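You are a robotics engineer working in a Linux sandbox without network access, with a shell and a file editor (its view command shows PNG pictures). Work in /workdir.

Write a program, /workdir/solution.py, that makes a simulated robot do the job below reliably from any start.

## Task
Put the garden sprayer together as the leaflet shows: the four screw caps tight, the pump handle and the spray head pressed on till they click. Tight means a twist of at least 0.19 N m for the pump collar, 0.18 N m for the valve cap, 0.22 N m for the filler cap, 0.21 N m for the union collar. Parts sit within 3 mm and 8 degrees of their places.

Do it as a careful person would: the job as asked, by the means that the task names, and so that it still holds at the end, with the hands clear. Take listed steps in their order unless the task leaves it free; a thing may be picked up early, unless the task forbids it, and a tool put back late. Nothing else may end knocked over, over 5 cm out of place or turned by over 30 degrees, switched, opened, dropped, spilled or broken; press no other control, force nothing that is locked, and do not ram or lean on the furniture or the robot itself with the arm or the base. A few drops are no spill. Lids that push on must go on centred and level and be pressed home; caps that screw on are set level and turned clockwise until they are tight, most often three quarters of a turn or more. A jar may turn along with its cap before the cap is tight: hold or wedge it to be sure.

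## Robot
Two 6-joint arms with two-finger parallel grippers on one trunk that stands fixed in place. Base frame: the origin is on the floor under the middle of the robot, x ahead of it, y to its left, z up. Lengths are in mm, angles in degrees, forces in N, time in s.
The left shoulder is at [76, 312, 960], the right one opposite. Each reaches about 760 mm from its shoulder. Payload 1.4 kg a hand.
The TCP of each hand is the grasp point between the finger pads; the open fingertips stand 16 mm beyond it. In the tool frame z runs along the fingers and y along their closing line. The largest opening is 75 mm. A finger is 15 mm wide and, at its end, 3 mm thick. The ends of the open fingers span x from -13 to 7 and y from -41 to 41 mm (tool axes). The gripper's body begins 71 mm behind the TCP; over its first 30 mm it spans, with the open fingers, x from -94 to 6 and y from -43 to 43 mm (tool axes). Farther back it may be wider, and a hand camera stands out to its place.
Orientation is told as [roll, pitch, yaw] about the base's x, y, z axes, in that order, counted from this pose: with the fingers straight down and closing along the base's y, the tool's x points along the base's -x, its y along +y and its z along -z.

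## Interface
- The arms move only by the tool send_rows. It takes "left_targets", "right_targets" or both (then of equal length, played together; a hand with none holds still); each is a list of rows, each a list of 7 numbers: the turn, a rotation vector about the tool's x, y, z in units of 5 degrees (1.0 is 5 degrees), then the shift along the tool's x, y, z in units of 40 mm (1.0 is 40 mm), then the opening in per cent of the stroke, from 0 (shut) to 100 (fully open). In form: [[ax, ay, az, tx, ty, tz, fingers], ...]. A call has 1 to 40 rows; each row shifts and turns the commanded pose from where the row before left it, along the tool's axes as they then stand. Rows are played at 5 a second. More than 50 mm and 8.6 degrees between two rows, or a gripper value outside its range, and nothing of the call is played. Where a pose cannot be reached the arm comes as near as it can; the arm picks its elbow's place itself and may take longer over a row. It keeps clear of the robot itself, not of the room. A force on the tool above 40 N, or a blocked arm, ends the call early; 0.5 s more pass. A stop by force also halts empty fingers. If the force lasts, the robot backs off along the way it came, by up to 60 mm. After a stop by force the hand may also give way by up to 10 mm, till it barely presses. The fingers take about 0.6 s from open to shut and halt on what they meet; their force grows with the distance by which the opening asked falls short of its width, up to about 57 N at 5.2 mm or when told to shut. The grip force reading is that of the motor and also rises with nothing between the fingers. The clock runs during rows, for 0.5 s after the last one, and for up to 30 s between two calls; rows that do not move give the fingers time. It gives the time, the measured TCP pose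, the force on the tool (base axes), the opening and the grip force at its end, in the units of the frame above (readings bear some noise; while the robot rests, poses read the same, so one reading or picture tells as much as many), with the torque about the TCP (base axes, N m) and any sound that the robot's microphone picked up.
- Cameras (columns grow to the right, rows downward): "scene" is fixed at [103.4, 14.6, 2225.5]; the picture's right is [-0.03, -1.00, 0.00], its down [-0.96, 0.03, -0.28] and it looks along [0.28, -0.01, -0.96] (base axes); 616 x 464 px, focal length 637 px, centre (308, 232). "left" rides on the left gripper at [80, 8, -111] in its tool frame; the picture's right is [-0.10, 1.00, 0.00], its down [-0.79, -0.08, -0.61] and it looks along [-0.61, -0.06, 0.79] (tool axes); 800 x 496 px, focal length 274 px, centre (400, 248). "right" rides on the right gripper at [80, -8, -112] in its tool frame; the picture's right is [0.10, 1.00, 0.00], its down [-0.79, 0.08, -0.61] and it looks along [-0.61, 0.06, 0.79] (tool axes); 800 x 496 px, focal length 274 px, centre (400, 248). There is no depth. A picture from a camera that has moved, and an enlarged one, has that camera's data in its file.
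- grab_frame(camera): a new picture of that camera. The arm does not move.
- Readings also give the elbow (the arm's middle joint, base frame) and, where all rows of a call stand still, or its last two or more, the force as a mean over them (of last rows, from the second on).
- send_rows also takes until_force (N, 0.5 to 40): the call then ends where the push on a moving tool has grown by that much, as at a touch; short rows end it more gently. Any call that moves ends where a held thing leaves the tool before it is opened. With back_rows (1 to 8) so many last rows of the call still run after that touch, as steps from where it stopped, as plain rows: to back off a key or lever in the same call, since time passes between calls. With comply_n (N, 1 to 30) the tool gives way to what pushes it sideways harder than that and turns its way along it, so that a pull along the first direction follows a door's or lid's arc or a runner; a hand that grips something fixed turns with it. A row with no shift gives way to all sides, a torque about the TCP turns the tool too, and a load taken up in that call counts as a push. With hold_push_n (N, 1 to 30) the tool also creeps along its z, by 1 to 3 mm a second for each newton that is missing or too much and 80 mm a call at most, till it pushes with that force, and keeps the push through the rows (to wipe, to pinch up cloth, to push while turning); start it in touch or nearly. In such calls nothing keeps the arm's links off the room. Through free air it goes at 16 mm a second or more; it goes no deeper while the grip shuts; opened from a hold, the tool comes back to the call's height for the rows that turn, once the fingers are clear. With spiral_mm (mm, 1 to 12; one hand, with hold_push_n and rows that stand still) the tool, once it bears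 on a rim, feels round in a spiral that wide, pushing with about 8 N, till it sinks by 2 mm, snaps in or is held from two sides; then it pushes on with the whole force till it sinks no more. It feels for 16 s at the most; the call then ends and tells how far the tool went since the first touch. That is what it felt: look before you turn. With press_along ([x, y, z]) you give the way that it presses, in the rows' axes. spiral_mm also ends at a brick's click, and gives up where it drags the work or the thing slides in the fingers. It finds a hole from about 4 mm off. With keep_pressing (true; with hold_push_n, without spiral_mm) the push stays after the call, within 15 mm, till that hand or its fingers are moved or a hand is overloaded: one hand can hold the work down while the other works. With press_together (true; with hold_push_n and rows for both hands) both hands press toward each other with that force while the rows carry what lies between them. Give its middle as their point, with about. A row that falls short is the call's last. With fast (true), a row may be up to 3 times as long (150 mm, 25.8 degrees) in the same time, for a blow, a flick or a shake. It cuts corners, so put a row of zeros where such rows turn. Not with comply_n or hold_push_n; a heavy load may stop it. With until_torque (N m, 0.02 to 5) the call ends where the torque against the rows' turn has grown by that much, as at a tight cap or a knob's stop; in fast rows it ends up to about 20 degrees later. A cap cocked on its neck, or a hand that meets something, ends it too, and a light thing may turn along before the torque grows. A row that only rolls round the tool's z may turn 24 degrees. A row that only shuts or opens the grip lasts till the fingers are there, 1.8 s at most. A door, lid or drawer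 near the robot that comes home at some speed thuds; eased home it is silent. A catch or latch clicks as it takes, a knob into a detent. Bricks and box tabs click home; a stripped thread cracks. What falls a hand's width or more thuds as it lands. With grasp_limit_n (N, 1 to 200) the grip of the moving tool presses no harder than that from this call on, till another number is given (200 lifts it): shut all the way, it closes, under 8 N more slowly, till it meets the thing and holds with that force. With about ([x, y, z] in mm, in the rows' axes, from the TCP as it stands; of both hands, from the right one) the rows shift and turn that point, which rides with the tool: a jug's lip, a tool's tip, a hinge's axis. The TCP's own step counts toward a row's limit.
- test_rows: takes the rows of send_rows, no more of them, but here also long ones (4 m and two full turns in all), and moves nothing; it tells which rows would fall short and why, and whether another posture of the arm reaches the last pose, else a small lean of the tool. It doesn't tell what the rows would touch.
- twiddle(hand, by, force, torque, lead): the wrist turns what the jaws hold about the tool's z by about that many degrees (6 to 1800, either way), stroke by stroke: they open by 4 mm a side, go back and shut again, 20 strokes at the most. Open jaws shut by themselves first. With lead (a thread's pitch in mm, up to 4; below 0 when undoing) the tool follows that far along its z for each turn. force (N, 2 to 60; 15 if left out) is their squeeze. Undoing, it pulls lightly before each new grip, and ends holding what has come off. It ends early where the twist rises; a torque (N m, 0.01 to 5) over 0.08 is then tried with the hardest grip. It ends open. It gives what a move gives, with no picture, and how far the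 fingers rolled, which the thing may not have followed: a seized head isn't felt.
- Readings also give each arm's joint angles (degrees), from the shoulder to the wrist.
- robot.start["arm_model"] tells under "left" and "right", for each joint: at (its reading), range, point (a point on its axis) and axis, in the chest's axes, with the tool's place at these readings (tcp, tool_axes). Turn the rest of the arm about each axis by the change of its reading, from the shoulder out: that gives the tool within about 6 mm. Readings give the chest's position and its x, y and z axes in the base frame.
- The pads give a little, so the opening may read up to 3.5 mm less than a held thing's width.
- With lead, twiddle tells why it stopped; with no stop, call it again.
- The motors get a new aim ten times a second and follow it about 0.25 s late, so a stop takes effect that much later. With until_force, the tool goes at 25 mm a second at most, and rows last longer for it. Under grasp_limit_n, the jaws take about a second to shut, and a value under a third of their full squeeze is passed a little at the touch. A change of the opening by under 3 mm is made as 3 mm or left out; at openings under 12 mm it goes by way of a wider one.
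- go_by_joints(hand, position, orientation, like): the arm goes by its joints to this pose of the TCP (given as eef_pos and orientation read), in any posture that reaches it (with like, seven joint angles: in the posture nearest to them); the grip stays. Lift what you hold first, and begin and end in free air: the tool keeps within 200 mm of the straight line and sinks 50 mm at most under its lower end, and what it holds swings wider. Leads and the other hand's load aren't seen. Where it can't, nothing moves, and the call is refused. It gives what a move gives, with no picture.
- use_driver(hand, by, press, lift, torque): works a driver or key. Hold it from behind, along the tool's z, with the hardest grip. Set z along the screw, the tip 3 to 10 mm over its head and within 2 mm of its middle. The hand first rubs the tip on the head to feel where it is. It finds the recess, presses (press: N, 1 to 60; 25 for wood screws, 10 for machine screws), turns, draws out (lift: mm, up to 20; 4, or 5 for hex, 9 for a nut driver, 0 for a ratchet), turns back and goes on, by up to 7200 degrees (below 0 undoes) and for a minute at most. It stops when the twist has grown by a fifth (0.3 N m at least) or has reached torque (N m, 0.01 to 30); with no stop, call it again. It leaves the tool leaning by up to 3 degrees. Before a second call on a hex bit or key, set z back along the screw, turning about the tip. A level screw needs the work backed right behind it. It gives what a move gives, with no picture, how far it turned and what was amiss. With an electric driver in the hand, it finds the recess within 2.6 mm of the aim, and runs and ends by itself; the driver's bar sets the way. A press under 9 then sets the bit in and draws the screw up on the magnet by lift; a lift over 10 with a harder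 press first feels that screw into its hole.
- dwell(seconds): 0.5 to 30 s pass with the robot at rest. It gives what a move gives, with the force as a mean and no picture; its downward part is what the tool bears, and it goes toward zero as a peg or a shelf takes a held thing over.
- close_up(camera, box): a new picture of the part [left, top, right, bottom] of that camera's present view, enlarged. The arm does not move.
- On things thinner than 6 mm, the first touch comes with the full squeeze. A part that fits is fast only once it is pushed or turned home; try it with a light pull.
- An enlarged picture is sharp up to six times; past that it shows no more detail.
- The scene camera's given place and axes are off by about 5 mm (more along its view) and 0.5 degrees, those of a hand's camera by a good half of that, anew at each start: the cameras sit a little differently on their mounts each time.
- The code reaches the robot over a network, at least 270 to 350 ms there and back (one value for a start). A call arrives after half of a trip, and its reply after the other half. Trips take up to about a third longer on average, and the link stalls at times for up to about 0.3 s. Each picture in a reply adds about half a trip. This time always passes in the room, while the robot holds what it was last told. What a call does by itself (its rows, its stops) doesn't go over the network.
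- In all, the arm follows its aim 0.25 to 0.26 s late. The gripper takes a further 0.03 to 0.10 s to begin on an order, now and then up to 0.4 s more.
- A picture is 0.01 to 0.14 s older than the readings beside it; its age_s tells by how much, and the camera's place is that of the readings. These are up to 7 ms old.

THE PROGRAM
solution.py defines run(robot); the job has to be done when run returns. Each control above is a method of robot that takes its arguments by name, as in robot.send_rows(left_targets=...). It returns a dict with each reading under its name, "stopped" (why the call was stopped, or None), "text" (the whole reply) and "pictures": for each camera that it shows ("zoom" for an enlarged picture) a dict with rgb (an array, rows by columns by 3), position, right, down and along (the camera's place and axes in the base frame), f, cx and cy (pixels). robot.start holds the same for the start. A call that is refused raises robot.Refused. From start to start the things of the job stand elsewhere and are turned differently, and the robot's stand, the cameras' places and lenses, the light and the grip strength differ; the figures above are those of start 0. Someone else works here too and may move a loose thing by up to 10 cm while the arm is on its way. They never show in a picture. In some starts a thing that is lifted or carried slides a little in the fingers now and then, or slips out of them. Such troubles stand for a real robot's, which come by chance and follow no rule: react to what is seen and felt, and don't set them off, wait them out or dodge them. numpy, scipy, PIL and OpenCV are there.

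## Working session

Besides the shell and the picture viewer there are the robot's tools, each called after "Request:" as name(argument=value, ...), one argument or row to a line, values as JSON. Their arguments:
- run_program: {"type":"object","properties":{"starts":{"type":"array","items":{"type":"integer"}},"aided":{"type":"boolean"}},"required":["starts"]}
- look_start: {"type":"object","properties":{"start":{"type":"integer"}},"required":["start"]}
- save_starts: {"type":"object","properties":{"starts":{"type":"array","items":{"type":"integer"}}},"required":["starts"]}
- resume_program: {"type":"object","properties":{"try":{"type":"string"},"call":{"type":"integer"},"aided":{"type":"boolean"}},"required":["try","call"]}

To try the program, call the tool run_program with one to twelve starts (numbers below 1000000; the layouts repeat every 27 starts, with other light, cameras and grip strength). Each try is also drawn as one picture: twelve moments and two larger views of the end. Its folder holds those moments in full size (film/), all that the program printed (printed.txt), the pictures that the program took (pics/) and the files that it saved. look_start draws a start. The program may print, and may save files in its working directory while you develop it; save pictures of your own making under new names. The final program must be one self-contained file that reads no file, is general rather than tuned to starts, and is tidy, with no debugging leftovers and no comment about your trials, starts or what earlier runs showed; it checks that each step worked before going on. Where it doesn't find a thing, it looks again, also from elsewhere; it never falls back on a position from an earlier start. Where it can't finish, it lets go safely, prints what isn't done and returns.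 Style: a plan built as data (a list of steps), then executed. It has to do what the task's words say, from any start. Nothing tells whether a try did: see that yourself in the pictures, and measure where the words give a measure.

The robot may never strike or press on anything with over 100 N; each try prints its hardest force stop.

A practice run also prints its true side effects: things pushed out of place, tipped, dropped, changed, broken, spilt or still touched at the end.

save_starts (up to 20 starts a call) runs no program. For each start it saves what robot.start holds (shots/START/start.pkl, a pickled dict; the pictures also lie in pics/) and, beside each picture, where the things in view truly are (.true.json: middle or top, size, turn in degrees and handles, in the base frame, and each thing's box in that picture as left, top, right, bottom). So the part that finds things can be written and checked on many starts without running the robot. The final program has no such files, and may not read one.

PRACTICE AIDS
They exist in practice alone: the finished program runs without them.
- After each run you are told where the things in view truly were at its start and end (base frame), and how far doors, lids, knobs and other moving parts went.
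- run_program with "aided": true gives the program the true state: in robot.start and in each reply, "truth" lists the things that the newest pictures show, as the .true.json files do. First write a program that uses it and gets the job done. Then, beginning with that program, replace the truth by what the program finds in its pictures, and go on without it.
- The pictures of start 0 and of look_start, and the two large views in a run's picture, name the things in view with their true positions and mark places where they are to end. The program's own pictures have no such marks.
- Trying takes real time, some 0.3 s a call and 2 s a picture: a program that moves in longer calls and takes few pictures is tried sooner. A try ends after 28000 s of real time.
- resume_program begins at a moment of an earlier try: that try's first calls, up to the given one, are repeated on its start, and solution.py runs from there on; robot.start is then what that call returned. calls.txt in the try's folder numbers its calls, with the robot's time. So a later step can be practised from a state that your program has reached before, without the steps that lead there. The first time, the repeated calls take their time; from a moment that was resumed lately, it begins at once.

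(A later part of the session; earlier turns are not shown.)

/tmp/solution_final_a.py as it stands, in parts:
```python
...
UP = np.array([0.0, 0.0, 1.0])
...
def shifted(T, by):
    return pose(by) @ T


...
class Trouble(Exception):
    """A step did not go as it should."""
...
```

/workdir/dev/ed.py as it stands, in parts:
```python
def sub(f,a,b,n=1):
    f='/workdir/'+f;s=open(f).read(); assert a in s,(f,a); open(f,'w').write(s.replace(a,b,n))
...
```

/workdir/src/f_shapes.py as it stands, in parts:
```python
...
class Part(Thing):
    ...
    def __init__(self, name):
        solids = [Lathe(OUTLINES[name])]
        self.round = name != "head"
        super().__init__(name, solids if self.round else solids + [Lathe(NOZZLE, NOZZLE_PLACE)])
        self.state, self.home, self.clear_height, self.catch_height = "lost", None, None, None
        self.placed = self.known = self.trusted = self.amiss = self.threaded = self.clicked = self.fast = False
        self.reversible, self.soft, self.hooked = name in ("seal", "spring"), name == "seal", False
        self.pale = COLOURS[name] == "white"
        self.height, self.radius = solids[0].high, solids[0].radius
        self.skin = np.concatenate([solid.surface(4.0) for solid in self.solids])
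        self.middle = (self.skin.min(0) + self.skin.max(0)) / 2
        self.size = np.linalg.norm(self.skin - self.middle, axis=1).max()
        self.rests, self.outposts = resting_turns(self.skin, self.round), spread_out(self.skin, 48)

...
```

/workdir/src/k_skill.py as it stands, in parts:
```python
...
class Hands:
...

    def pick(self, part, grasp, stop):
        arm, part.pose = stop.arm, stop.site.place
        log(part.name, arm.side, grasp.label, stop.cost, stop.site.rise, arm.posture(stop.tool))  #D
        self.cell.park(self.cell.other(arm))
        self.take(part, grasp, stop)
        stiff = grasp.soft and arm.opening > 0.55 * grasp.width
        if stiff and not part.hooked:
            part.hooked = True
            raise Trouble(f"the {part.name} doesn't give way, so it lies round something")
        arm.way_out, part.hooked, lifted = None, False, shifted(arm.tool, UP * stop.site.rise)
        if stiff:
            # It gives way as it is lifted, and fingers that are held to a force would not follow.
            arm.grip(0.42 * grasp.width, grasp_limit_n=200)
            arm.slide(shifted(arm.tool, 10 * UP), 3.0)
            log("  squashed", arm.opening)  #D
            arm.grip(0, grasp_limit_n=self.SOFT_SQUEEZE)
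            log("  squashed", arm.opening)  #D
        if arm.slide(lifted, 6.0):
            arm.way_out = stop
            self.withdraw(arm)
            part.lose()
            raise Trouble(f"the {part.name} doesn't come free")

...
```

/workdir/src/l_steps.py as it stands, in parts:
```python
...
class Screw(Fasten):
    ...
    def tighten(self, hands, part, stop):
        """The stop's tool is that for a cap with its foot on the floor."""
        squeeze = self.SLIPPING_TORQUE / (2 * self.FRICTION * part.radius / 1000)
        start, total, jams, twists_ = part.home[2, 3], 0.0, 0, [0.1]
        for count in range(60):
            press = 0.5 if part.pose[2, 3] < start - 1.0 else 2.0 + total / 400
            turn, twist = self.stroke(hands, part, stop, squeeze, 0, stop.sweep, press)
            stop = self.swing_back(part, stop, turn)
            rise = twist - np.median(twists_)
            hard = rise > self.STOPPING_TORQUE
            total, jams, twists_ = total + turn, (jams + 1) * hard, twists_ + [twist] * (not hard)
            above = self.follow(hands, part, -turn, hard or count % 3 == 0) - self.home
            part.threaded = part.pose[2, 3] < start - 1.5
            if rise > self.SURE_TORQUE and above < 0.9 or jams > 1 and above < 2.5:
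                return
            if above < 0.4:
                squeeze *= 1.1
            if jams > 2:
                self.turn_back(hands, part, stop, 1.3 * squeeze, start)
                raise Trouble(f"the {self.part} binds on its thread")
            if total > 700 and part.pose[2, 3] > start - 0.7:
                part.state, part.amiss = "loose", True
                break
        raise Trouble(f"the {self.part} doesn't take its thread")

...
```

```bash
cd /workdir/dev && PYTHONPATH=. python - <<'E'
from ed import *
sub('src/f_shapes.py','''self.reversible, self.soft, self.hooked = name in ("seal", "spring"), name == "seal", False''','''self.hooked = self.unhooked = False
        self.reversible, self.soft = name in ("seal", "spring"), name == "seal"''')
sub('src/k_skill.py','''    def pick(self, part, grasp, stop):
''','''    def pick(self, part, grasp, stop):
        """Takes a part and lifts it. A seal that doesn't give way is hooked round something, and is left for now."""
''')
sub('src/k_skill.py','''        if stiff and not part.hooked:
            part.hooked = True
            raise Trouble(f"the {part.name} doesn't give way, so it lies round something")
        arm.way_out, part.hooked, lifted = None, False, shifted(arm.tool, UP * stop.site.rise)
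''','''        if stiff and not (part.hooked or part.unhooked):
            part.hooked = True
            raise Trouble(f"the {part.name} doesn't give way in the fingers")
        part.hooked, part.unhooked = False, part.hooked
        arm.way_out, lifted = None, shifted(arm.tool, UP * stop.site.rise)
''')
sub('src/l_steps.py','''            if rise > self.SURE_TORQUE and above < 0.9 or jams > 1 and above < 2.5:
''','''            if rise > self.SURE_TORQUE and above < 0.9 or jams > 1 and above < 2.5:
                print(f"The {self.part} is tight at {rise:.2f} N m.")
''')
E
cd /workdir && python dev/build.py && awk 'length>120' solution.py | wc -l && python -c "import solution" && diff /tmp/solution_final_a.py solution.py | grep -c '^[<>]' && sed -n '/def pick/,/doesn.t come free/p' solution.py && cp solution.py /tmp/solution_final_b.py && md5sum solution.py && rm -rf runs/06[23]*/pics runs/06[23]*/dbg
```

```text
/workdir/solution.py 3108 lines
0
58
    def pick(self, part, grasp, stop):
        """Takes a part and lifts it. A seal that doesn't give way is hooked round something, and is left for now."""
        arm, part.pose = stop.arm, stop.site.place
        self.cell.park(self.cell.other(arm))
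        self.take(part, grasp, stop)
        stiff = grasp.soft and arm.opening > 0.55 * grasp.width
        if stiff and not (part.hooked or part.unhooked):
            part.hooked = True
            raise Trouble(f"the {part.name} doesn't give way in the fingers")
        part.hooked, part.unhooked = False, part.hooked
        arm.way_out, lifted = None, shifted(arm.tool, UP * stop.site.rise)
        if stiff:
            # It gives way as it is lifted, and fingers that are held to a force would not follow.
            arm.grip(0.42 * grasp.width, grasp_limit_n=200)
            arm.slide(shifted(arm.tool, 10 * UP), 3.0)
            arm.grip(0, grasp_limit_n=self.SOFT_SQUEEZE)
        if arm.slide(lifted, 6.0):
            arm.way_out = stop
            self.withdraw(arm)
            part.lose()
            raise Trouble(f"the {part.name} doesn't come free")
c2e013f311d1780c644f68db8373965a  solution.py
```

Request:
run_program(
  starts=[246,247,248,249,250,251,252,260,268,295],
  aided=false,
)

```text
start 246: the program ran to its end; ended at 835 s after 390 calls; force stops 0; side effects: none; picture: runs/064_start246/film.png
truly, at the start (base frame, mm): neck seal middle [365.0, 197.0, 768.0], turned -90.0 degrees; pump barrel middle [300.0, 188.0, 808.0], turned 47.0 degrees; piston rod middle [510.0, 212.0, 832.0], turned -90.0 degrees; guide bush middle [450.0, 161.0, 770.0], turned -146.0 degrees; valve pin middle [362.0, 300.0, 786.0], turned -44.0 degrees; valve spring middle [281.0, 285.0, 772.0], turned 100.0 degrees; filler sieve middle [259.0, -26.0, 783.0], turned -127.0 degrees; dip tube middle [510.0, -173.0, 811.0], turned -90.0 degrees; brass riser middle [392.0, -125.0, 793.0], turned 52.0 degrees; pump collar middle [440.0,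 314.0, 783.0], turned -94.0 degrees; pump handle middle [334.0, 70.0, 777.0], turned 38.0 degrees; valve cap middle [247.0, 62.0, 775.0], turned -150.0 degrees; filler cap middle [266.0, -234.0, 774.0], turned -43.0 degrees; union collar middle [502.0, -285.0, 778.0], turned 83.0 degrees; spray head middle [372.0, -279.0, 773.0], turned 106.0 degrees; sprayer tank middle [450.0, 17.0, 809.0], turned -90.0 degrees
truly, at the end (base frame, mm): neck seal middle [365.0, 197.0, 768.0], turned -90.0 degrees; pump barrel middle [300.0, 188.0, 808.0], turned 47.0 degrees; piston rod middle [510.0, 212.0, 832.0], turned -90.0 degrees; guide bush middle [450.0, 161.0, 770.0], turned -146.0 degrees; valve pin middle [362.0, 300.0, 786.0], turned -44.0 degrees; valve spring middle [281.0, 285.0, 772.0], turned 100.0 degrees; filler sieve middle [421.0, 93.0, 840.0], turned -89.0 degrees; dip tube middle [510.0, -173.0, 811.0], turned -90.0 degrees; brass riser middle [392.0, -125.0, 793.0], turned 52.0 degrees; pump collar middle [440.0, 314.0, 783.0], turned -94.0 degrees; pump handle middle [334.0, 70.0, 777.0], turned 39.0 degrees; valve cap middle [247.0, 62.0, 775.0], turned -150.0 degrees; filler cap middle [266.0, -234.0, 774.0], turned -43.0 degrees; union collar middle [502.0, -285.0, 778.0], turned 83.0 degrees; spray head middle [372.0, -279.0, 773.0], turned 106.0 degrees; green plug middle [437.0, -554.0, 756.0], turned -90.0 degrees
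fit the seal: the seal can't be grasped
fit the seal: the seal isn't found
Not done: fit the seal; fit the pin; fit the dip tube; fit the spring; fit the barrel; fit the riser; fit the rod; fit the bush; fit the filler cap; screw the filler cap tight; fit the valve cap; screw the valve cap tight; fit the union collar; screw the union collar tight; fit the pump collar; screw the pump collar tight; fit the head; press the head on; fit the handle; press the handle on

start 247: the program ran to its end; ended at 2276 s after 1029 calls; force stops 0; side effects: none; picture: runs/064_start247/film.png
truly, at the start (base frame, mm): neck seal middle [434.0, 192.0, 766.0], turned 82.0 degrees; pump barrel middle [544.0, 30.0, 808.0], turned 101.0 degrees; piston rod middle [610.0, 62.0, 832.0], turned -90.0 degrees; guide bush middle [367.0, -79.0, 770.0], turned -63.0 degrees; valve pin middle [367.0, -29.0, 786.0], turned -15.0 degrees; valve spring middle [392.0, 13.0, 772.0], turned 10.0 degrees; filler sieve middle [374.0, -238.0, 783.0], turned -114.0 degrees; dip tube middle [610.0, -323.0, 811.0], turned -90.0 degrees; brass riser middle [555.0, -284.0, 793.0], turned -98.0 degrees; pump collar middle [525.0, 132.0, 783.0], turned -90.0 degrees; pump handle middle [359.0, 72.0, 777.0], turned -54.0 degrees; valve cap middle [350.0, 136.0, 775.0], turned 92.0 degrees; filler cap middle [348.0, -296.0, 774.0], turned 91.0 degrees; union collar middle [436.0, -294.0, 778.0], turned 75.0 degrees; spray head middle [465.0, -451.0, 770.0], turned 111.0 degrees; sprayer tank middle [550.0, -133.0, 809.0], turned -90.0 degrees
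truly, at the end (base frame, mm): piston rod middle [550.0, -133.0, 854.0], turned -109.0 degrees; guide bush middle [550.0, -133.0, 873.0], turned -87.0 degrees; valve pin middle [592.0, -57.0, 864.0], turned -29.0 degrees; brass riser middle [550.0, -209.0, 889.0], turned -94.0 degrees; pump collar middle [550.0, -133.0, 865.0], turned -88.0 degrees; pump handle middle [550.0, -133.0, 923.0], turned -62.0 degrees; valve cap middle [592.0, -58.0, 857.0], turned 75.0 degrees; filler cap middle [520.0, -57.0, 854.0], turned 103.0 degrees; union collar middle [550.0, -209.0, 860.0], turned 66.0 degrees; spray head middle [549.0, -235.0, 923.0], turned -91.0 degrees; sprayer tank middle [550.0, -133.0, 809.0], turned -90.0 degrees; red tea towel middle [671.0, 474.0, 782.0], its own corners [[624.0, 604.0, 751.0], [654.0, 445.0, 751.0], [719.0, 421.0, 757.0], [688.0, 540.0, 815.0]], 14% lying open; garden sprayer board middle [595.0, -133.0, 773.0], turned -90.0 degrees; green tube middle [431.0, -734.0, 754.0]; green plug middle [537.0, -704.0, 756.0], turned -90.0 degrees
The filler cap is tight at 0.54 N m.
The valve cap is tight at 0.58 N m.
The union collar is tight at 0.51 N m.
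The pump collar is tight at 0.50 N m.
The sprayer is put together.

start 248: the program ran to its end; ended at 2277 s after 1055 calls; force stops 0; side effects: none; picture: runs/064_start248/film.png
truly, at the start (base frame, mm): neck seal middle [350.0, 226.0, 768.0], turned -20.0 degrees; pump barrel middle [618.0, 334.0, 769.0], turned 170.0 degrees; piston rod middle [610.0, 162.0, 832.0], turned -90.0 degrees; guide bush middle [688.0, 229.0, 770.0], turned 161.0 degrees; valve pin middle [376.0, 6.0, 786.0], turned 15.0 degrees; valve spring middle [397.0, 185.0, 772.0], turned 108.0 degrees; filler sieve middle [353.0, -112.0, 783.0], turned -104.0 degrees; dip tube middle [610.0, -223.0, 811.0], turned -90.0 degrees; brass riser middle [591.0, -406.0, 758.0], turned -174.0 degrees; pump collar middle [502.0, 136.0, 783.0], turned 14.0 degrees; pump handle middle [442.0, 263.0, 777.0], turned -130.0 degrees; valve cap middle [449.0, 35.0, 775.0], turned 176.0 degrees; filler cap middle [556.0, -247.0, 774.0], turned 32.0 degrees; union collar middle [409.0, -124.0, 778.0], turned -150.0 degrees; spray head middle [416.0, -290.0, 773.0], turned 141.0 degrees; green tube middle [431.0, -634.0, 754.0]
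truly, at the end (base frame, mm): piston rod middle [549.0, -32.0, 854.0], turned -107.0 degrees; guide bush middle [549.0, -32.0, 873.0], turned 126.0 degrees; valve pin middle [592.0, 43.0, 864.0], turned 31.0 degrees; brass riser middle [550.0, -108.0, 889.0], turned -72.0 degrees; pump collar middle [550.0, -33.0, 865.0], turned -1.0 degrees; pump handle middle [549.0, -32.0, 923.0], turned -165.0 degrees; valve cap middle [592.0, 43.0, 857.0], turned 164.0 degrees; filler cap middle [520.0, 43.0, 854.0], turned 50.0 degrees; union collar middle [549.0, -109.0, 860.0], turned -179.0 degrees; spray head middle [550.0, -134.0, 923.0], turned -91.0 degrees; green tube middle [431.0, -634.0, 754.0]; green plug middle [538.0, -604.0, 756.0], turned -90.0 degrees; green plug middle [538.0, -664.0, 756.0], turned -90.0 degrees; red tea towel middle [671.0, 574.0, 782.0], its own corners [[624.0, 704.0, 751.0], [653.0, 545.0, 751.0], [719.0, 521.0, 757.0], [688.0, 640.0, 815.0]], 14% lying open; sprayer tank middle [550.0, -33.0, 809.0], turned -90.0 degrees; red tube middle [432.0, -760.0, 754.0]
fit the spring: the spring isn't where it was
The filler cap is tight at 0.47 N m.
The valve cap is tight at 0.42 N m.
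The union collar is tight at 0.67 N m.
The pump collar is tight at 0.30 N m.
The sprayer is put together.

start 249: the program ran to its end; ended at 2493 s after 1124 calls; force stops 0; side effects: none; picture: runs/064_start249/film.png
truly, at the start (base frame, mm): neck seal middle [374.0, 269.0, 768.0], turned -154.0 degrees; pump barrel middle [384.0, 197.0, 808.0], turned -100.0 degrees; piston rod middle [560.0, 212.0, 832.0], turned -90.0 degrees; guide bush middle [485.0, 197.0, 770.0], turned -90.0 degrees; valve pin middle [308.0, 272.0, 786.0], turned -36.0 degrees; valve spring middle [298.0, 181.0, 772.0], turned -73.0 degrees; filler sieve middle [377.0, -180.0, 783.0], turned -167.0 degrees; dip tube middle [560.0, -173.0, 811.0], turned -90.0 degrees; brass riser middle [586.0, -264.0, 793.0], turned 104.0 degrees; pump collar middle [478.0, 318.0, 783.0], turned 167.0 degrees; pump handle middle [654.0, 303.0, 777.0], turned -175.0 degrees; valve cap middle [295.0, 92.0, 775.0], turned 23.0 degrees; filler cap middle [295.0, -1.0, 774.0], turned -78.0 degrees; union collar middle [345.0, -242.0, 778.0], turned 170.0 degrees; spray head middle [466.0, -287.0, 773.0], turned 14.0 degrees; green tube middle [381.0, -584.0, 754.0]
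truly, at the end (base frame, mm): piston rod middle [500.0, 18.0, 854.0], turned -110.0 degrees; guide bush middle [500.0, 18.0, 873.0], turned -124.0 degrees; valve pin middle [543.0, 92.0, 864.0], turned -4.0 degrees; brass riser middle [500.0, -59.0, 889.0], turned 119.0 degrees; pump collar middle [500.0, 17.0, 865.0], turned 138.0 degrees; pump handle middle [500.0, 18.0, 923.0], turned 163.0 degrees; valve cap middle [543.0, 93.0, 857.0], turned 40.0 degrees; filler cap middle [471.0, 93.0, 854.0], turned -52.0 degrees; union collar middle [500.0, -59.0, 860.0], turned 172.0 degrees; spray head middle [499.0, -84.0, 923.0], turned -91.0 degrees; green tube middle [381.0, -584.0, 754.0]; green plug middle [487.0, -554.0, 756.0], turned -90.0 degrees; green plug middle [487.0, -614.0, 756.0], turned -90.0 degrees; red plug middle [487.0, -680.0, 756.0], turned -90.0 degrees; red tube middle [381.0, -710.0, 754.0]; red tea towel middle [621.0, 624.0, 782.0], its own corners [[574.0, 754.0, 751.0], [604.0, 595.0, 751.0], [669.0, 571.0, 757.0], [638.0, 690.0, 815.0]], 14% lying open
fit the spring: the spring doesn't go in
fit the bush: the bush isn't where it was
The filler cap is tight at 0.57 N m.
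The valve cap is tight at 0.65 N m.
The union collar is tight at 0.42 N m.
The pump collar is tight at 0.30 N m.
The sprayer is put together.

start 250: the program ran to its end; ended at 2323 s after 1086 calls; force stops 0; side effects: none; picture: runs/064_start250/film.png
truly, at the start (base frame, mm): neck seal middle [581.0, 122.0, 768.0], turned -79.0 degrees; pump barrel middle [612.0, 243.0, 808.0], turned 66.0 degrees; piston rod middle [660.0, 162.0, 832.0], turned -90.0 degrees; guide bush middle [420.0, 249.0, 770.0], turned -126.0 degrees; valve pin middle [568.0, 181.0, 786.0], turned 0.0 degrees; valve spring middle [404.0, 198.0, 772.0], turned -51.0 degrees; filler sieve middle [398.0, -256.0, 783.0], turned 109.0 degrees; dip tube middle [660.0, -223.0, 811.0], turned -90.0 degrees; brass riser middle [474.0, -301.0, 793.0], turned -3.0 degrees; pump collar middle [438.0, 12.0, 783.0], turned -132.0 degrees; pump handle middle [519.0, 245.0, 777.0], turned -157.0 degrees; valve cap middle [395.0, 92.0, 775.0], turned 168.0 degrees; filler cap middle [536.0, -294.0, 774.0], turned 23.0 degrees; union collar middle [609.0, -177.0, 778.0], turned 135.0 degrees; spray head middle [392.0, -176.0, 770.0], turned 1.0 degrees; sprayer tank middle [600.0, -33.0, 809.0], turned -90.0 degrees
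truly, at the end (base frame, mm): piston rod middle [601.0, -33.0, 854.0], turned -112.0 degrees; guide bush middle [601.0, -33.0, 873.0], turned -154.0 degrees; valve pin middle [642.0, 42.0, 864.0], turned -26.0 degrees; brass riser middle [601.0, -109.0, 889.0], turned 15.0 degrees; pump collar middle [601.0, -33.0, 865.0], turned -138.0 degrees; pump handle middle [601.0, -33.0, 923.0], turned -152.0 degrees; valve cap middle [643.0, 43.0, 857.0], turned 166.0 degrees; filler cap middle [571.0, 43.0, 854.0], turned 46.0 degrees; union collar middle [600.0, -109.0, 860.0], turned 76.0 degrees; spray head middle [600.0, -135.0, 923.0], turned -90.0 degrees; green tube middle [481.0, -634.0, 754.0]; green plug middle [588.0, -604.0, 756.0], turned -90.0 degrees; green plug middle [588.0, -664.0, 756.0], turned -90.0 degrees
fit the seal: the seal isn't where it was
The filler cap is tight at 0.44 N m.
The valve cap is tight at 0.43 N m.
The union collar is tight at 0.44 N m.
The pump collar is tight at 0.41 N m.
The sprayer is put together.

start 251: the program ran to its end; ended at 2211 s after 953 calls; force stops 0; side effects: none; picture: runs/064_start251/film.png
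truly, at the start (base frame, mm): neck seal middle [392.0, 89.0, 768.0], turned -82.0 degrees; pump barrel middle [592.0, 181.0, 808.0], turned -158.0 degrees; piston rod middle [560.0, 62.0, 832.0], turned -90.0 degrees; guide bush middle [498.0, 13.0, 770.0], turned 127.0 degrees; valve pin middle [459.0, 72.0, 786.0], turned -175.0 degrees; valve spring middle [315.0, -43.0, 772.0], turned -70.0 degrees; filler sieve middle [307.0, -120.0, 783.0], turned -27.0 degrees; dip tube middle [560.0, -323.0, 811.0], turned -90.0 degrees; brass riser middle [592.0, -409.0, 793.0], turned 171.0 degrees; pump collar middle [473.0, 166.0, 783.0], turned 157.0 degrees; pump handle middle [326.0, 154.0, 777.0], turned 92.0 degrees; valve cap middle [299.0, 83.0, 775.0], turned 100.0 degrees; filler cap middle [504.0, -388.0, 774.0], turned 90.0 degrees; spray head middle [373.0, -377.0, 773.0], turned -142.0 degrees; sprayer tank middle [500.0, -133.0, 809.0], turned -90.0 degrees; garden sprayer board middle [545.0, -133.0, 773.0], turned -90.0 degrees
truly, at the end (base frame, mm): piston rod middle [501.0, -133.0, 854.0], turned -109.0 degrees; guide bush middle [501.0, -133.0, 873.0], turned 130.0 degrees; valve pin middle [543.0, -57.0, 864.0], turned -161.0 degrees; brass riser middle [501.0, -209.0, 889.0], turned 174.0 degrees; pump collar middle [500.0, -133.0, 865.0], turned 133.0 degrees; pump handle middle [501.0, -133.0, 923.0], turned 67.0 degrees; valve cap middle [543.0, -57.0, 857.0], turned 55.0 degrees; filler cap middle [471.0, -56.0, 854.0], turned 110.0 degrees; union collar middle [500.0, -209.0, 860.0], turned -107.0 degrees; spray head middle [500.0, -234.0, 923.0], turned -91.0 degrees; sprayer tank middle [500.0, -133.0, 809.0], turned -90.0 degrees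; red tea towel middle [621.0, 474.0, 782.0], its own corners [[574.0, 604.0, 751.0], [604.0, 445.0, 751.0], [669.0, 421.0, 757.0], [638.0, 540.0, 815.0]], 14% lying open; garden sprayer board middle [545.0, -133.0, 773.0], turned -90.0 degrees; green plug middle [487.0, -704.0, 756.0], turned -90.0 degrees; green tube middle [381.0, -734.0, 754.0]; leaflet middle [702.0, -133.0, 895.0], turned -90.0 degrees
The filler cap is tight at 0.62 N m.
The valve cap is tight at 0.65 N m.
The union collar is tight at 0.74 N m.
The pump collar is tight at 0.49 N m.
The sprayer is put together.

start 252: the program ran to its end; ended at 2322 s after 1013 calls; force stops 0; side effects: none; picture: runs/064_start252/film.png
truly, at the start (base frame, mm): neck seal middle [627.0, 180.0, 768.0], turned 177.0 degrees; pump barrel middle [313.0, 177.0, 808.0], turned -165.0 degrees; piston rod middle [560.0, 62.0, 832.0], turned -90.0 degrees; guide bush middle [450.0, 13.0, 770.0], turned -34.0 degrees; valve pin middle [321.0, -72.0, 786.0], turned -87.0 degrees; valve spring middle [496.0, 11.0, 772.0], turned -16.0 degrees; filler sieve middle [350.0, -169.0, 783.0], turned -22.0 degrees; dip tube middle [560.0, -323.0, 811.0], turned -90.0 degrees; brass riser middle [493.0, -416.0, 793.0], turned 1.0 degrees; pump collar middle [475.0, 132.0, 783.0], turned -90.0 degrees; pump handle middle [390.0, 132.0, 777.0], turned -90.0 degrees; valve cap middle [384.0, 21.0, 775.0], turned 105.0 degrees; filler cap middle [483.0, -283.0, 774.0], turned 23.0 degrees; union collar middle [346.0, -284.0, 778.0], turned 39.0 degrees; spray head middle [335.0, -391.0, 773.0], turned -39.0 degrees; sprayer tank middle [500.0, -133.0, 809.0], turned -90.0 degrees
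truly, at the end (base frame, mm): piston rod middle [500.0, -135.0, 854.0], turned -114.0 degrees; guide bush middle [500.0, -135.0, 873.0], turned -7.0 degrees; valve pin middle [543.0, -58.0, 864.0], turned -110.0 degrees; brass riser middle [500.0, -209.0, 889.0], turned 18.0 degrees; pump collar middle [500.0, -133.0, 865.0], turned -104.0 degrees; pump handle middle [500.0, -135.0, 923.0], turned -85.0 degrees; valve cap middle [543.0, -58.0, 857.0], turned 82.0 degrees; filler cap middle [471.0, -57.0, 854.0], turned 25.0 degrees; union collar middle [500.0, -209.0, 860.0], turned 32.0 degrees; spray head middle [499.0, -235.0, 923.0], turned -91.0 degrees; sprayer tank middle [500.0, -133.0, 809.0], turned -90.0 degrees; red tea towel middle [621.0, 474.0, 782.0], its own corners [[574.0, 604.0, 751.0], [604.0, 445.0, 751.0], [669.0, 421.0, 757.0], [638.0, 540.0, 815.0]], 14% lying open; garden sprayer board middle [545.0, -133.0, 773.0], turned -90.0 degrees; green plug middle [487.0, -704.0, 756.0], turned -90.0 degrees; green tube middle [381.0, -734.0, 754.0]; leaflet middle [702.0, -133.0, 895.0], turned -90.0 degrees
fit the pin: the pin has slipped out of the fingers
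fit the filler cap: the filler cap has slipped out of the fingers
The filler cap is tight at 0.54 N m.
The valve cap is tight at 0.63 N m.
The union collar is tight at 0.80 N m.
The pump collar is tight at 0.56 N m.
The sprayer is put together.

start 260: the program ran to its end; ended at 2314 s after 993 calls; force stops 0; side effects: none; picture: runs/064_start260/film.png
truly, at the start (base frame, mm): neck seal middle [446.0, 72.0, 768.0], turned -153.0 degrees; pump barrel middle [587.0, 290.0, 770.0], turned 2.0 degrees; piston rod middle [560.0, 112.0, 832.0], turned -90.0 degrees; guide bush middle [331.0, 211.0, 770.0], turned -141.0 degrees; valve pin middle [393.0, 5.0, 786.0], turned 111.0 degrees; valve spring middle [278.0, -95.0, 760.0], turned -40.0 degrees; filler sieve middle [322.0, -88.0, 783.0], turned 67.0 degrees; dip tube middle [560.0, -273.0, 811.0], turned -90.0 degrees; brass riser middle [608.0, -388.0, 793.0], turned 176.0 degrees; pump collar middle [417.0, 250.0, 780.0], turned 33.0 degrees; pump handle middle [311.0, 147.0, 777.0], turned 82.0 degrees; valve cap middle [291.0, -16.0, 775.0], turned -17.0 degrees; filler cap middle [434.0, -311.0, 774.0], turned 101.0 degrees; union collar middle [301.0, -186.0, 778.0], turned -77.0 degrees; spray head middle [326.0, -336.0, 773.0], turned -46.0 degrees; sprayer tank middle [500.0, -83.0, 809.0], turned -90.0 degrees
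truly, at the end (base frame, mm): piston rod middle [500.0, -83.0, 854.0], turned -112.0 degrees; guide bush middle [500.0, -82.0, 873.0], turned -166.0 degrees; valve pin middle [542.0, -7.0, 864.0], turned 93.0 degrees; brass riser middle [501.0, -160.0, 889.0], turned 178.0 degrees; pump collar middle [500.0, -84.0, 865.0], turned -16.0 degrees; pump handle middle [500.0, -83.0, 923.0], turned 68.0 degrees; valve cap middle [542.0, -8.0, 857.0], turned -64.0 degrees; filler cap middle [470.0, -7.0, 854.0], turned 128.0 degrees; union collar middle [500.0, -160.0, 860.0], turned -125.0 degrees; spray head middle [500.0, -185.0, 923.0], turned -91.0 degrees; red tea towel middle [621.0, 524.0, 782.0], its own corners [[574.0, 654.0, 751.0], [604.0, 495.0, 751.0], [669.0, 471.0, 757.0], [638.0, 590.0, 815.0]], 14% lying open; sprayer tank middle [500.0, -84.0, 809.0], turned -90.0 degrees; green plug middle [487.0, -654.0, 756.0], turned -90.0 degrees; green tube middle [381.0, -684.0, 754.0]; garden sprayer board middle [545.0, -83.0, 773.0], turned -90.0 degrees; green plug middle [487.0, -714.0, 756.0], turned -90.0 degrees
The filler cap is tight at 0.41 N m.
The valve cap is tight at 0.44 N m.
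The union collar is tight at 0.65 N m.
fit the pump collar: the pump collar isn't where it was
The pump collar is tight at 0.65 N m.
The sprayer is put together.

start 268: the program ran to its end; ended at 2396 s after 1072 calls; force stops 0; side effects: none; picture: runs/064_start268/film.png
truly, at the start (base frame, mm): neck seal middle [408.0, -62.0, 768.0], turned -143.0 degrees; pump barrel middle [686.0, 133.0, 808.0], turned 2.0 degrees; piston rod middle [610.0, 62.0, 832.0], turned -90.0 degrees; guide bush middle [543.0, 83.0, 770.0], turned -93.0 degrees; valve pin middle [572.0, 171.0, 786.0], turned 25.0 degrees; valve spring middle [354.0, -12.0, 772.0], turned 93.0 degrees; filler sieve middle [459.0, -275.0, 783.0], turned 54.0 degrees; dip tube middle [610.0, -323.0, 811.0], turned -90.0 degrees; brass riser middle [342.0, -231.0, 793.0], turned 78.0 degrees; pump collar middle [371.0, 158.0, 783.0], turned -80.0 degrees; pump handle middle [517.0, 169.0, 777.0], turned -156.0 degrees; valve cap middle [454.0, 122.0, 775.0], turned 105.0 degrees; filler cap middle [369.0, -166.0, 774.0], turned -46.0 degrees; union collar middle [441.0, -408.0, 778.0], turned -72.0 degrees; spray head middle [534.0, -421.0, 773.0], turned -68.0 degrees; sprayer tank middle [550.0, -133.0, 809.0], turned -90.0 degrees
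truly, at the end (base frame, mm): piston rod middle [550.0, -132.0, 854.0], turned -111.0 degrees; guide bush middle [551.0, -133.0, 873.0], turned -99.0 degrees; valve pin middle [593.0, -58.0, 864.0], turned 23.0 degrees; brass riser middle [550.0, -209.0, 889.0], turned 75.0 degrees; pump collar middle [550.0, -133.0, 865.0], turned -88.0 degrees; pump handle middle [550.0, -132.0, 923.0], turned -175.0 degrees; valve cap middle [592.0, -57.0, 857.0], turned -134.0 degrees; filler cap middle [520.0, -57.0, 854.0], turned -58.0 degrees; union collar middle [550.0, -209.0, 860.0], turned -69.0 degrees; spray head middle [550.0, -235.0, 923.0], turned -90.0 degrees; sprayer tank middle [550.0, -133.0, 809.0], turned -90.0 degrees; garden sprayer board middle [595.0, -133.0, 773.0], turned -90.0 degrees; green tube middle [431.0, -734.0, 754.0]; green plug middle [537.0, -704.0, 756.0], turned -90.0 degrees
fit the seal: the seal doesn't give way in the fingers
The filler cap is tight at 0.51 N m.
fit the valve cap: the valve cap has slipped out of the fingers
The valve cap is tight at 0.64 N m.
The union collar is tight at 0.80 N m.
The pump collar is tight at 0.54 N m.
The sprayer is put together.

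start 295: the program ran to its end; ended at 2277 s after 1030 calls; force stops 0; side effects: none; picture: runs/064_start295/film.png
truly, at the start (base frame, mm): neck seal middle [408.0, -62.0, 768.0], turned -143.0 degrees; pump barrel middle [686.0, 133.0, 808.0], turned 2.0 degrees; piston rod middle [610.0, 62.0, 832.0], turned -90.0 degrees; guide bush middle [543.0, 83.0, 770.0], turned -93.0 degrees; valve pin middle [572.0, 171.0, 786.0], turned 25.0 degrees; valve spring middle [354.0, -12.0, 772.0], turned 93.0 degrees; filler sieve middle [459.0, -275.0, 783.0], turned 54.0 degrees; dip tube middle [610.0, -323.0, 811.0], turned -90.0 degrees; brass riser middle [342.0, -231.0, 793.0], turned 78.0 degrees; pump collar middle [371.0, 158.0, 783.0], turned -80.0 degrees; pump handle middle [517.0, 169.0, 777.0], turned -156.0 degrees; valve cap middle [454.0, 122.0, 775.0], turned 105.0 degrees; filler cap middle [369.0, -166.0, 774.0], turned -46.0 degrees; union collar middle [441.0, -408.0, 778.0], turned -72.0 degrees; spray head middle [534.0, -421.0, 773.0], turned -68.0 degrees; sprayer tank middle [550.0, -133.0, 809.0], turned -90.0 degrees
truly, at the end (base frame, mm): piston rod middle [551.0, -133.0, 854.0], turned -110.0 degrees; guide bush middle [551.0, -134.0, 873.0], turned -99.0 degrees; valve pin middle [593.0, -58.0, 864.0], turned 29.0 degrees; brass riser middle [551.0, -209.0, 889.0], turned 67.0 degrees; pump collar middle [550.0, -133.0, 865.0], turned -97.0 degrees; pump handle middle [551.0, -133.0, 923.0], turned -171.0 degrees; valve cap middle [592.0, -58.0, 857.0], turned 81.0 degrees; filler cap middle [520.0, -57.0, 854.0], turned -53.0 degrees; union collar middle [550.0, -209.0, 860.0], turned -71.0 degrees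; spray head middle [551.0, -235.0, 923.0], turned -90.0 degrees; sprayer tank middle [550.0, -133.0, 809.0], turned -90.0 degrees; red tea towel middle [671.0, 474.0, 782.0], its own corners [[624.0, 604.0, 751.0], [654.0, 445.0, 751.0], [719.0, 421.0, 757.0], [688.0, 540.0, 815.0]], 14% lying open; garden sprayer board middle [595.0, -133.0, 773.0], turned -90.0 degrees; green tube middle [431.0, -734.0, 754.0]; green plug middle [537.0, -704.0, 756.0], turned -90.0 degrees
fit the seal: the seal doesn't give way in the fingers
The filler cap is tight at 0.64 N m.
fit the valve cap: the valve cap isn't where it was
The valve cap is tight at 0.54 N m.
The union collar is tight at 0.72 N m.
The pump collar is tight at 0.52 N m.
The sprayer is put together.
```

```bash
cd /workdir; md5sum solution.py /tmp/solution_final_b.py; ls runs/064_start246; ls runs/064_start246/pics | head -80; cat runs/064_start246/printed.txt
```

```text
c2e013f311d1780c644f68db8373965a  solution.py
c2e013f311d1780c644f68db8373965a  /tmp/solution_final_b.py
calls.txt
film
film.png
pics
printed.txt
solution.py
000_left.json
000_left.png
000_right.json
000_right.png
000_scene.json
000_scene.png
008_zoom.json
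008_zoom.png
009_zoom.json
009_zoom.png
012_zoom.json
012_zoom.png
014_zoom.json
014_zoom.png
019_zoom.json
019_zoom.png
021_zoom.json
021_zoom.png
024_zoom.json
024_zoom.png
026_zoom.json
026_zoom.png
031_right.json
031_right.png
033_zoom.json
033_zoom.png
036_right.json
036_right.png
037_zoom.json
037_zoom.png
039_left.json
039_left.png
040_zoom.json
040_zoom.png
043_right.json
043_right.png
045_zoom.json
045_zoom.png
047_right.json
047_right.png
048_zoom.json
048_zoom.png
051_left.json
051_left.png
052_zoom.json
052_zoom.png
055_right.json
055_right.png
056_zoom.json
056_zoom.png
059_left.json
059_left.png
060_zoom.json
060_zoom.png
063_left.json
063_left.png
065_zoom.json
065_zoom.png
068_left.json
068_left.png
069_zoom.json
069_zoom.png
071_left.json
071_left.png
072_zoom.json
072_zoom.png
075_left.json
075_left.png
076_zoom.json
076_zoom.png
079_left.json
079_left.png
080_zoom.json
080_zoom.png
082_right.json
082_right.png
083_zoom.json
083_zoom.png
086_right.json
086_right.png
fit the seal: the seal can't be grasped
fit the seal: the seal isn't found
Not done: fit the seal; fit the pin; fit the dip tube; fit the spring; fit the barrel; fit the riser; fit the rod; fit the bush; fit the filler cap; screw the filler cap tight; fit the valve cap; screw the valve cap tight; fit the union collar; screw the union collar tight; fit the pump collar; screw the pump collar tight; fit the head; press the head on; fit the handle; press the handle on
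```

View /workdir/runs/064_start246/film.png

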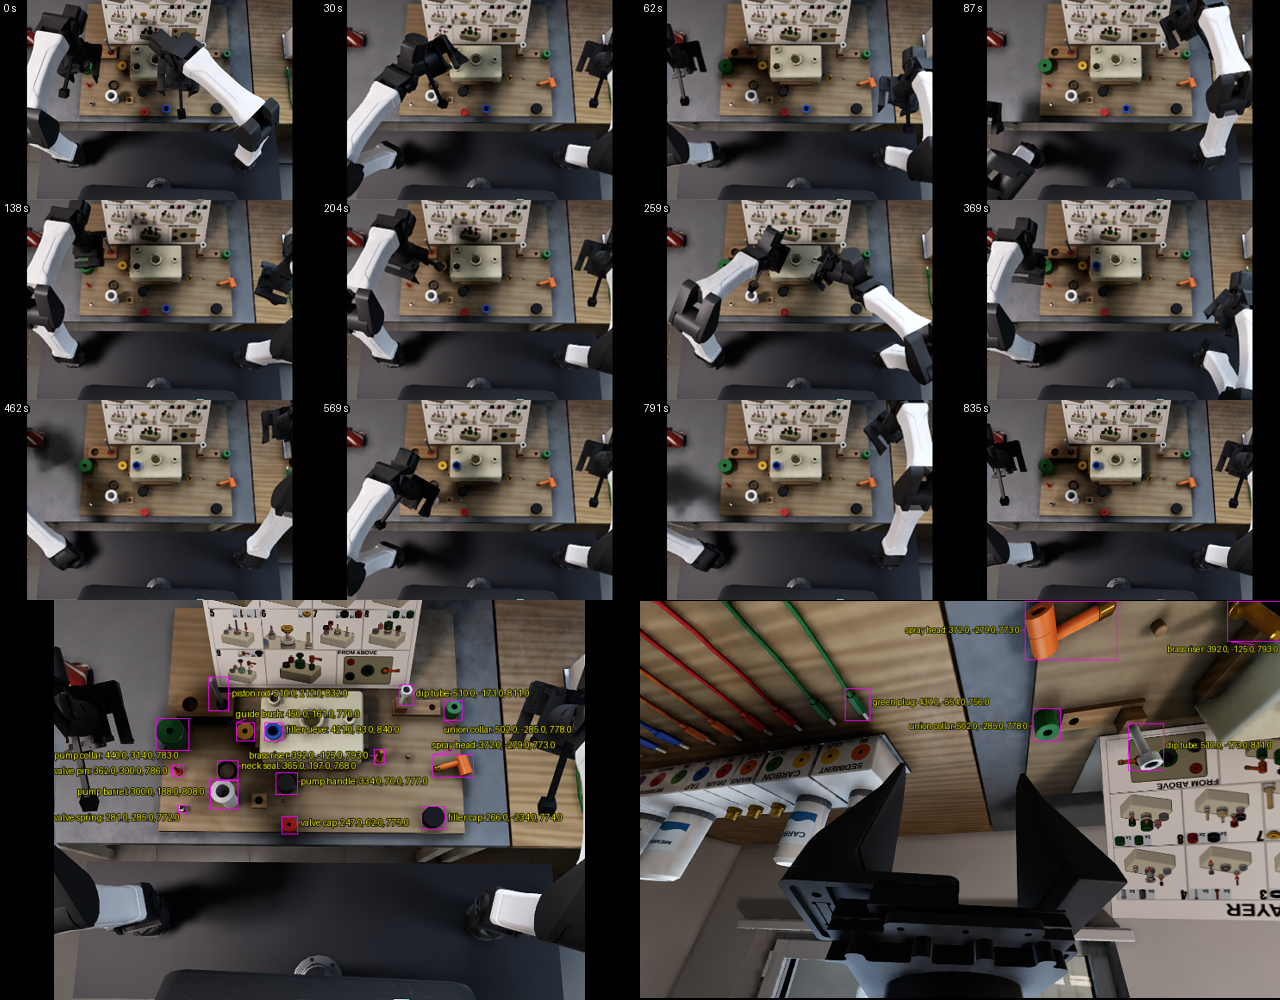

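```bash
cd /workdir; cat runs/064_start246/calls.txt | cut -c1-150 | tail -130; ls src dev; wc -l src/*
```

```text
261 573.1 s grab_frame
262 573.8 s close_up
263 576.7 s send_rows
264 577.0 s grab_frame
265 577.7 s close_up
266 580.4 s send_rows
267 580.8 s grab_frame
268 581.6 s close_up
269 585.2 s send_rows
270 585.7 s grab_frame
271 586.4 s close_up
272 590.9 s send_rows
273 591.2 s grab_frame
274 591.9 s close_up
275 595.7 s send_rows
276 596.0 s grab_frame
277 596.7 s close_up
278 601.0 s send_rows
279 601.4 s grab_frame
280 602.2 s close_up
281 608.4 s send_rows
282 608.8 s grab_frame
283 609.5 s close_up
284 614.4 s send_rows
285 615.6 s go_by_joints
286 619.6 s send_rows
287 620.0 s grab_frame
288 620.6 s close_up
289 623.5 s send_rows
290 623.9 s grab_frame
291 624.6 s close_up
292 631.1 s send_rows
293 631.5 s grab_frame
294 632.1 s close_up
295 635.6 s send_rows
296 636.0 s grab_frame
297 636.7 s close_up
298 640.9 s send_rows
299 641.2 s grab_frame
300 641.9 s close_up
301 648.5 s send_rows
302 649.0 s grab_frame
303 649.6 s close_up
304 653.7 s send_rows
305 654.2 s grab_frame
306 654.9 s close_up
307 659.1 s send_rows
308 659.6 s grab_frame
309 660.3 s close_up
310 665.0 s send_rows
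311 665.4 s grab_frame
312 666.1 s close_up
313 668.7 s send_rows
314 669.1 s grab_frame
315 669.9 s close_up
316 674.9 s send_rows
317 675.3 s grab_frame
318 676.0 s close_up
319 679.6 s send_rows
320 680.0 s grab_frame
321 680.6 s close_up
322 686.3 s send_rows
323 686.7 s grab_frame
324 687.4 s close_up
325 691.6 s send_rows
326 692.0 s grab_frame
327 692.8 s close_up
328 696.4 s send_rows
329 696.8 s grab_frame
330 697.5 s close_up
331 701.8 s send_rows
332 702.2 s grab_frame
333 702.9 s close_up
334 708.3 s send_rows
335 708.7 s grab_frame
336 709.4 s close_up
337 716.5 s send_rows
338 716.9 s grab_frame
339 717.6 s close_up
340 727.4 s send_rows
341 730.6 s send_rows
342 731.0 s grab_frame
343 731.7 s close_up
344 739.2 s send_rows
345 739.6 s grab_frame
346 740.2 s close_up
347 750.2 s send_rows
348 755.7 s send_rows
349 756.0 s grab_frame
350 756.7 s close_up
351 761.6 s send_rows
352 762.0 s grab_frame
353 762.8 s close_up
354 768.1 s send_rows
355 768.5 s grab_frame
356 769.2 s close_up
357 776.9 s send_rows
358 777.4 s grab_frame
359 778.0 s close_up
360 785.0 s send_rows
361 785.3 s grab_frame
362 785.9 s close_up
363 790.5 s send_rows
364 790.9 s grab_frame
365 791.5 s close_up
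366 798.7 s send_rows
367 799.0 s grab_frame
368 799.8 s close_up
369 803.5 s send_rows
370 803.9 s grab_frame
371 804.5 s close_up
372 808.1 s send_rows
373 808.4 s grab_frame
374 809.1 s close_up
375 811.8 s send_rows
376 812.1 s grab_frame
377 812.8 s close_up
378 816.6 s send_rows
379 817.0 s grab_frame
380 817.7 s close_up
381 821.1 s send_rows
382 821.6 s grab_frame
383 822.3 s close_up
384 825.5 s send_rows
385 826.0 s grab_frame
386 826.6 s close_up
387 827.4 s grab_frame
388 828.1 s grab_frame
389 832.6 s send_rows
390 835.1 s send_rows
dev:
L6.pkl
P13.pkl
P15.pkl
P9.pkl
__pycache__
build.py
col.py
drop.py
drv.py
ed.py
exp1.py
f1.py
f2.py
f3.py
f4.py
f5.py
f6.py
f7.py
f8.py
f9.py
fake.py
flex.py
flip.py
fr1.py
fr2.py
fr3.py
fr4.py
fr5.py
fr6.py
fr7.py
g1.py
g2.py
g3.py
g4.py
g5.py
g6.py
g7.py
inner.py
inner2.py
lg.sh
mkspring.py
mon.sh
mos.py
p1.py
p2.py
peg_drv.py
pfit.py
pic.py
pl.py
rb.py
ref.png
sfm.py
showspring.py
solution_built1.py
solution_drv.py
sv.py
t1.py
t10.py
t11.py
t12.py
t13.py
t14.py
t15.py
t16.py
t17.py
t18.py
t2.py
t20.py
t3.py
t4.py
t5.py
t6.py
t7.py
t8.py
t9.py
tspring.py
viz.py

src:
__pycache__
a_geom.py
b_chain.py
c_solids.py
d_fit.py
e_calib.py
f_shapes.py
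g_arm.py
h_cell.py
head.txt
hooks.py
i_find.py
j_grasp.py
k_skill.py
l_steps.py
m_plan.py
      0 src/__pycache__
     92 src/a_geom.py
     90 src/b_chain.py
    214 src/c_solids.py
    300 src/d_fit.py
     95 src/e_calib.py
    243 src/f_shapes.py
    353 src/g_arm.py
    355 src/h_cell.py
     16 src/head.txt
     34 src/hooks.py
    465 src/i_find.py
    269 src/j_grasp.py
    232 src/k_skill.py
    352 src/l_steps.py
     84 src/m_plan.py
   3194 totalwc: src/__pycache__: Is a directory
```

```bash
cd /workdir; cat dev/drv.py; cat dev/lg.sh; printf "import sys; sys.path.insert(0,'/workdir/dev')\nfrom drv import go\ndef run(robot): go(robot,draw=True,until=1)\n" > solution.py; cat src/m_plan.py
```

```text
import sys,pickle; sys.path.insert(0,'/workdir/src')
from m_plan import *
import m_plan,hooks
NAME={'sieve':'filler sieve','seal':'neck seal','pin':'valve pin','spring':'valve spring','barrel':'pump barrel','riser':'brass riser','rod':'piston rod','bush':'guide bush','handle':'pump handle','head':'spray head'}
def hook(h,step):
    k=PLAN.index(step);log('STEP',k,step)
    if hooks.S.get('save'): pickle.dump(h,open(f'state_c{hooks.S["calls"]}.pkl','wb'))
    if k>hooks.S.get('until',99): raise SystemExit
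hooks.S['hook']=hook
def load(robot,run,calls):
    import glob
    h=pickle.load(open(glob.glob(f'/workdir/runs/{run}*/state_c{calls}.pkl')[0],'rb'));hooks.S['calls']=calls
    for a in h.cell.arms: a.robot=robot
    h.cell.knocks=0
    if not hasattr(h.finder.ground,'shades'): h.finder.ground.shades={}
    if not hasattr(h.cell,'mast'): h.cell.mast=make_mast(-h.cell.arms[0].calibration.stand()[:3,3])
    for s in PLAN:
        if isinstance(s,Insert): h.cell.parts[s.part].catch_height=s.gates[0][0]
    return h
def go(robot,draw=False,until=99,resume=None):
    robot=hooks.Counted(robot);hooks.S.update(draw=draw,save=True,until=until)
    try:
        if resume:
            h=load(robot,*resume);carry_out(h);[h.cell.park(a) for a in h.cell.arms];print([str(s) for s in left_to_do(h)])
        else: m_plan.run(robot)
    except SystemExit: pass
    import resource;log('END',resource.getrusage(0).ru_maxrss//1024,'MB')
#!/bin/bash
# lg.sh RUN [from-pattern] [width] [exclude]
f=$(ls -d /workdir/runs/$1*/log.txt | head -1)
grep -v "travel.*\(None\|False\)$\|calibrate\|fingers (\|approach\|orient\|gripped${4:+\\|$4}" $f | sed -E 's/([0-9]\.[0-9]{2})[0-9]+/\1/g; s/^\[ *[0-9]+ +[0-9]+ (c[0-9]+)\]/\1/; s/ +/ /g; s/\[ /[/g' | awk '/ pic [0-9]+ *$/{p=$3;next}{print $0 (p?" #" p:"");p=""}' | sed -n "/${2:-.}/,\$p" | cut -c1-${3:-160}
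from l_steps import *

# --------------------------------------------------------------------------------------
# The plan, in the leaflet's order
# --------------------------------------------------------------------------------------

PLAN = [
    Insert("sieve", "filler", 818.8, [(853.0, None)]),
    Insert("seal", "pump", 852.0, [(855.0, None)]),
    Insert("pin", "valve", 840.2, [(855.0, None)], release=843.0),
    Insert("dip tube", "union", 769.3, [(855.0, None)]),
    Insert("spring", "valve", 846.2, [(888.2, "pin")], release=857.0, lag=3.5),
    Insert("barrel", "pump", 780.3, [(864.0, "seal"), (852.0, None)]),
    Insert("riser", "union", 858.4, [(868.4, "dip tube")]),
    Insert("rod", "pump", 784.3, [(873.0, "barrel")]),
    Insert("bush", "pump", 865.1, [(924.3, "rod"), (873.0, "barrel")]),
    Insert("filler cap", "filler", 851.2, [(861.8, "sieve")]),
    Screw("filler cap", "filler", 842.4),
    Insert("valve cap", "valve", 853.0, [(866.2, "pin")], above=888.2),
    Screw("valve cap", "valve", 844.3),
    Insert("union collar", "union", 852.9, [(892.3, "riser"), (868.4, "riser")], above=920.7),
    Screw("union collar", "union", 843.8),
    Insert("pump collar", "pump", 852.9, [(885.3, "rod"), (873.2, "barrel")], above=924.3),
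    Screw("pump collar", "pump", 844.0),
    Insert("head", "union", 910.0, [(920.7, "riser")], yaw=-90.0, force=12),
    Press("head", "union", 902.8, yaw=-90.0),
    Insert("handle", "pump", 909.8, [(924.3, "rod")]),
    Press("handle", "pump", 908.4),
]
TRIES, KNOCKS = 9, 3


def left_to_do(hands):
    return [step for step in PLAN if not step.done(hands.cell.parts[step.part])]


def clear_hands(hands):
    for arm in hands.cell.arms:
        for _ in range(3):
            try:
                hands.free_hand(arm)
                hands.cell.orient(arm)
                break
            except Trouble as trouble:
                print(trouble)


def carry_out(hands):
    """Does the first step that isn't done, again and again, till none is left or one keeps failing."""
    tries = dict.fromkeys(PLAN, 0)
    while left_to_do(hands):
        step = left_to_do(hands)[0]
        tries[step] += 1
        if tries[step] > TRIES or hands.cell.knocks > KNOCKS or any(arm.load for arm in hands.cell.arms):
            return
        S["hook"](hands, step)  #D
        try:
            step.do(hands, hands.cell.parts[step.part])
        except Trouble as trouble:
            print(f"{step}: {trouble}")
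            log("TROUBLE", step, ":", trouble)  #D
            clear_hands(hands)
            if isinstance(trouble, Impasse):
                return


def run(robot):
    try:
        hands = Hands(robot)
        for step in PLAN:
            if isinstance(step, Insert):
                step.brief(hands.cell.parts[step.part])
        hands.prepare()
    except Trouble as trouble:
        print(f"Nothing is done: {trouble}")
        return
    carry_out(hands)
    for arm in hands.cell.arms:
        try:
            hands.cell.park(arm)
        except Trouble as trouble:
            print(trouble)
    left = left_to_do(hands)
    print("Not done: " + "; ".join(map(str, left)) if left else "The sprayer is put together.")
```

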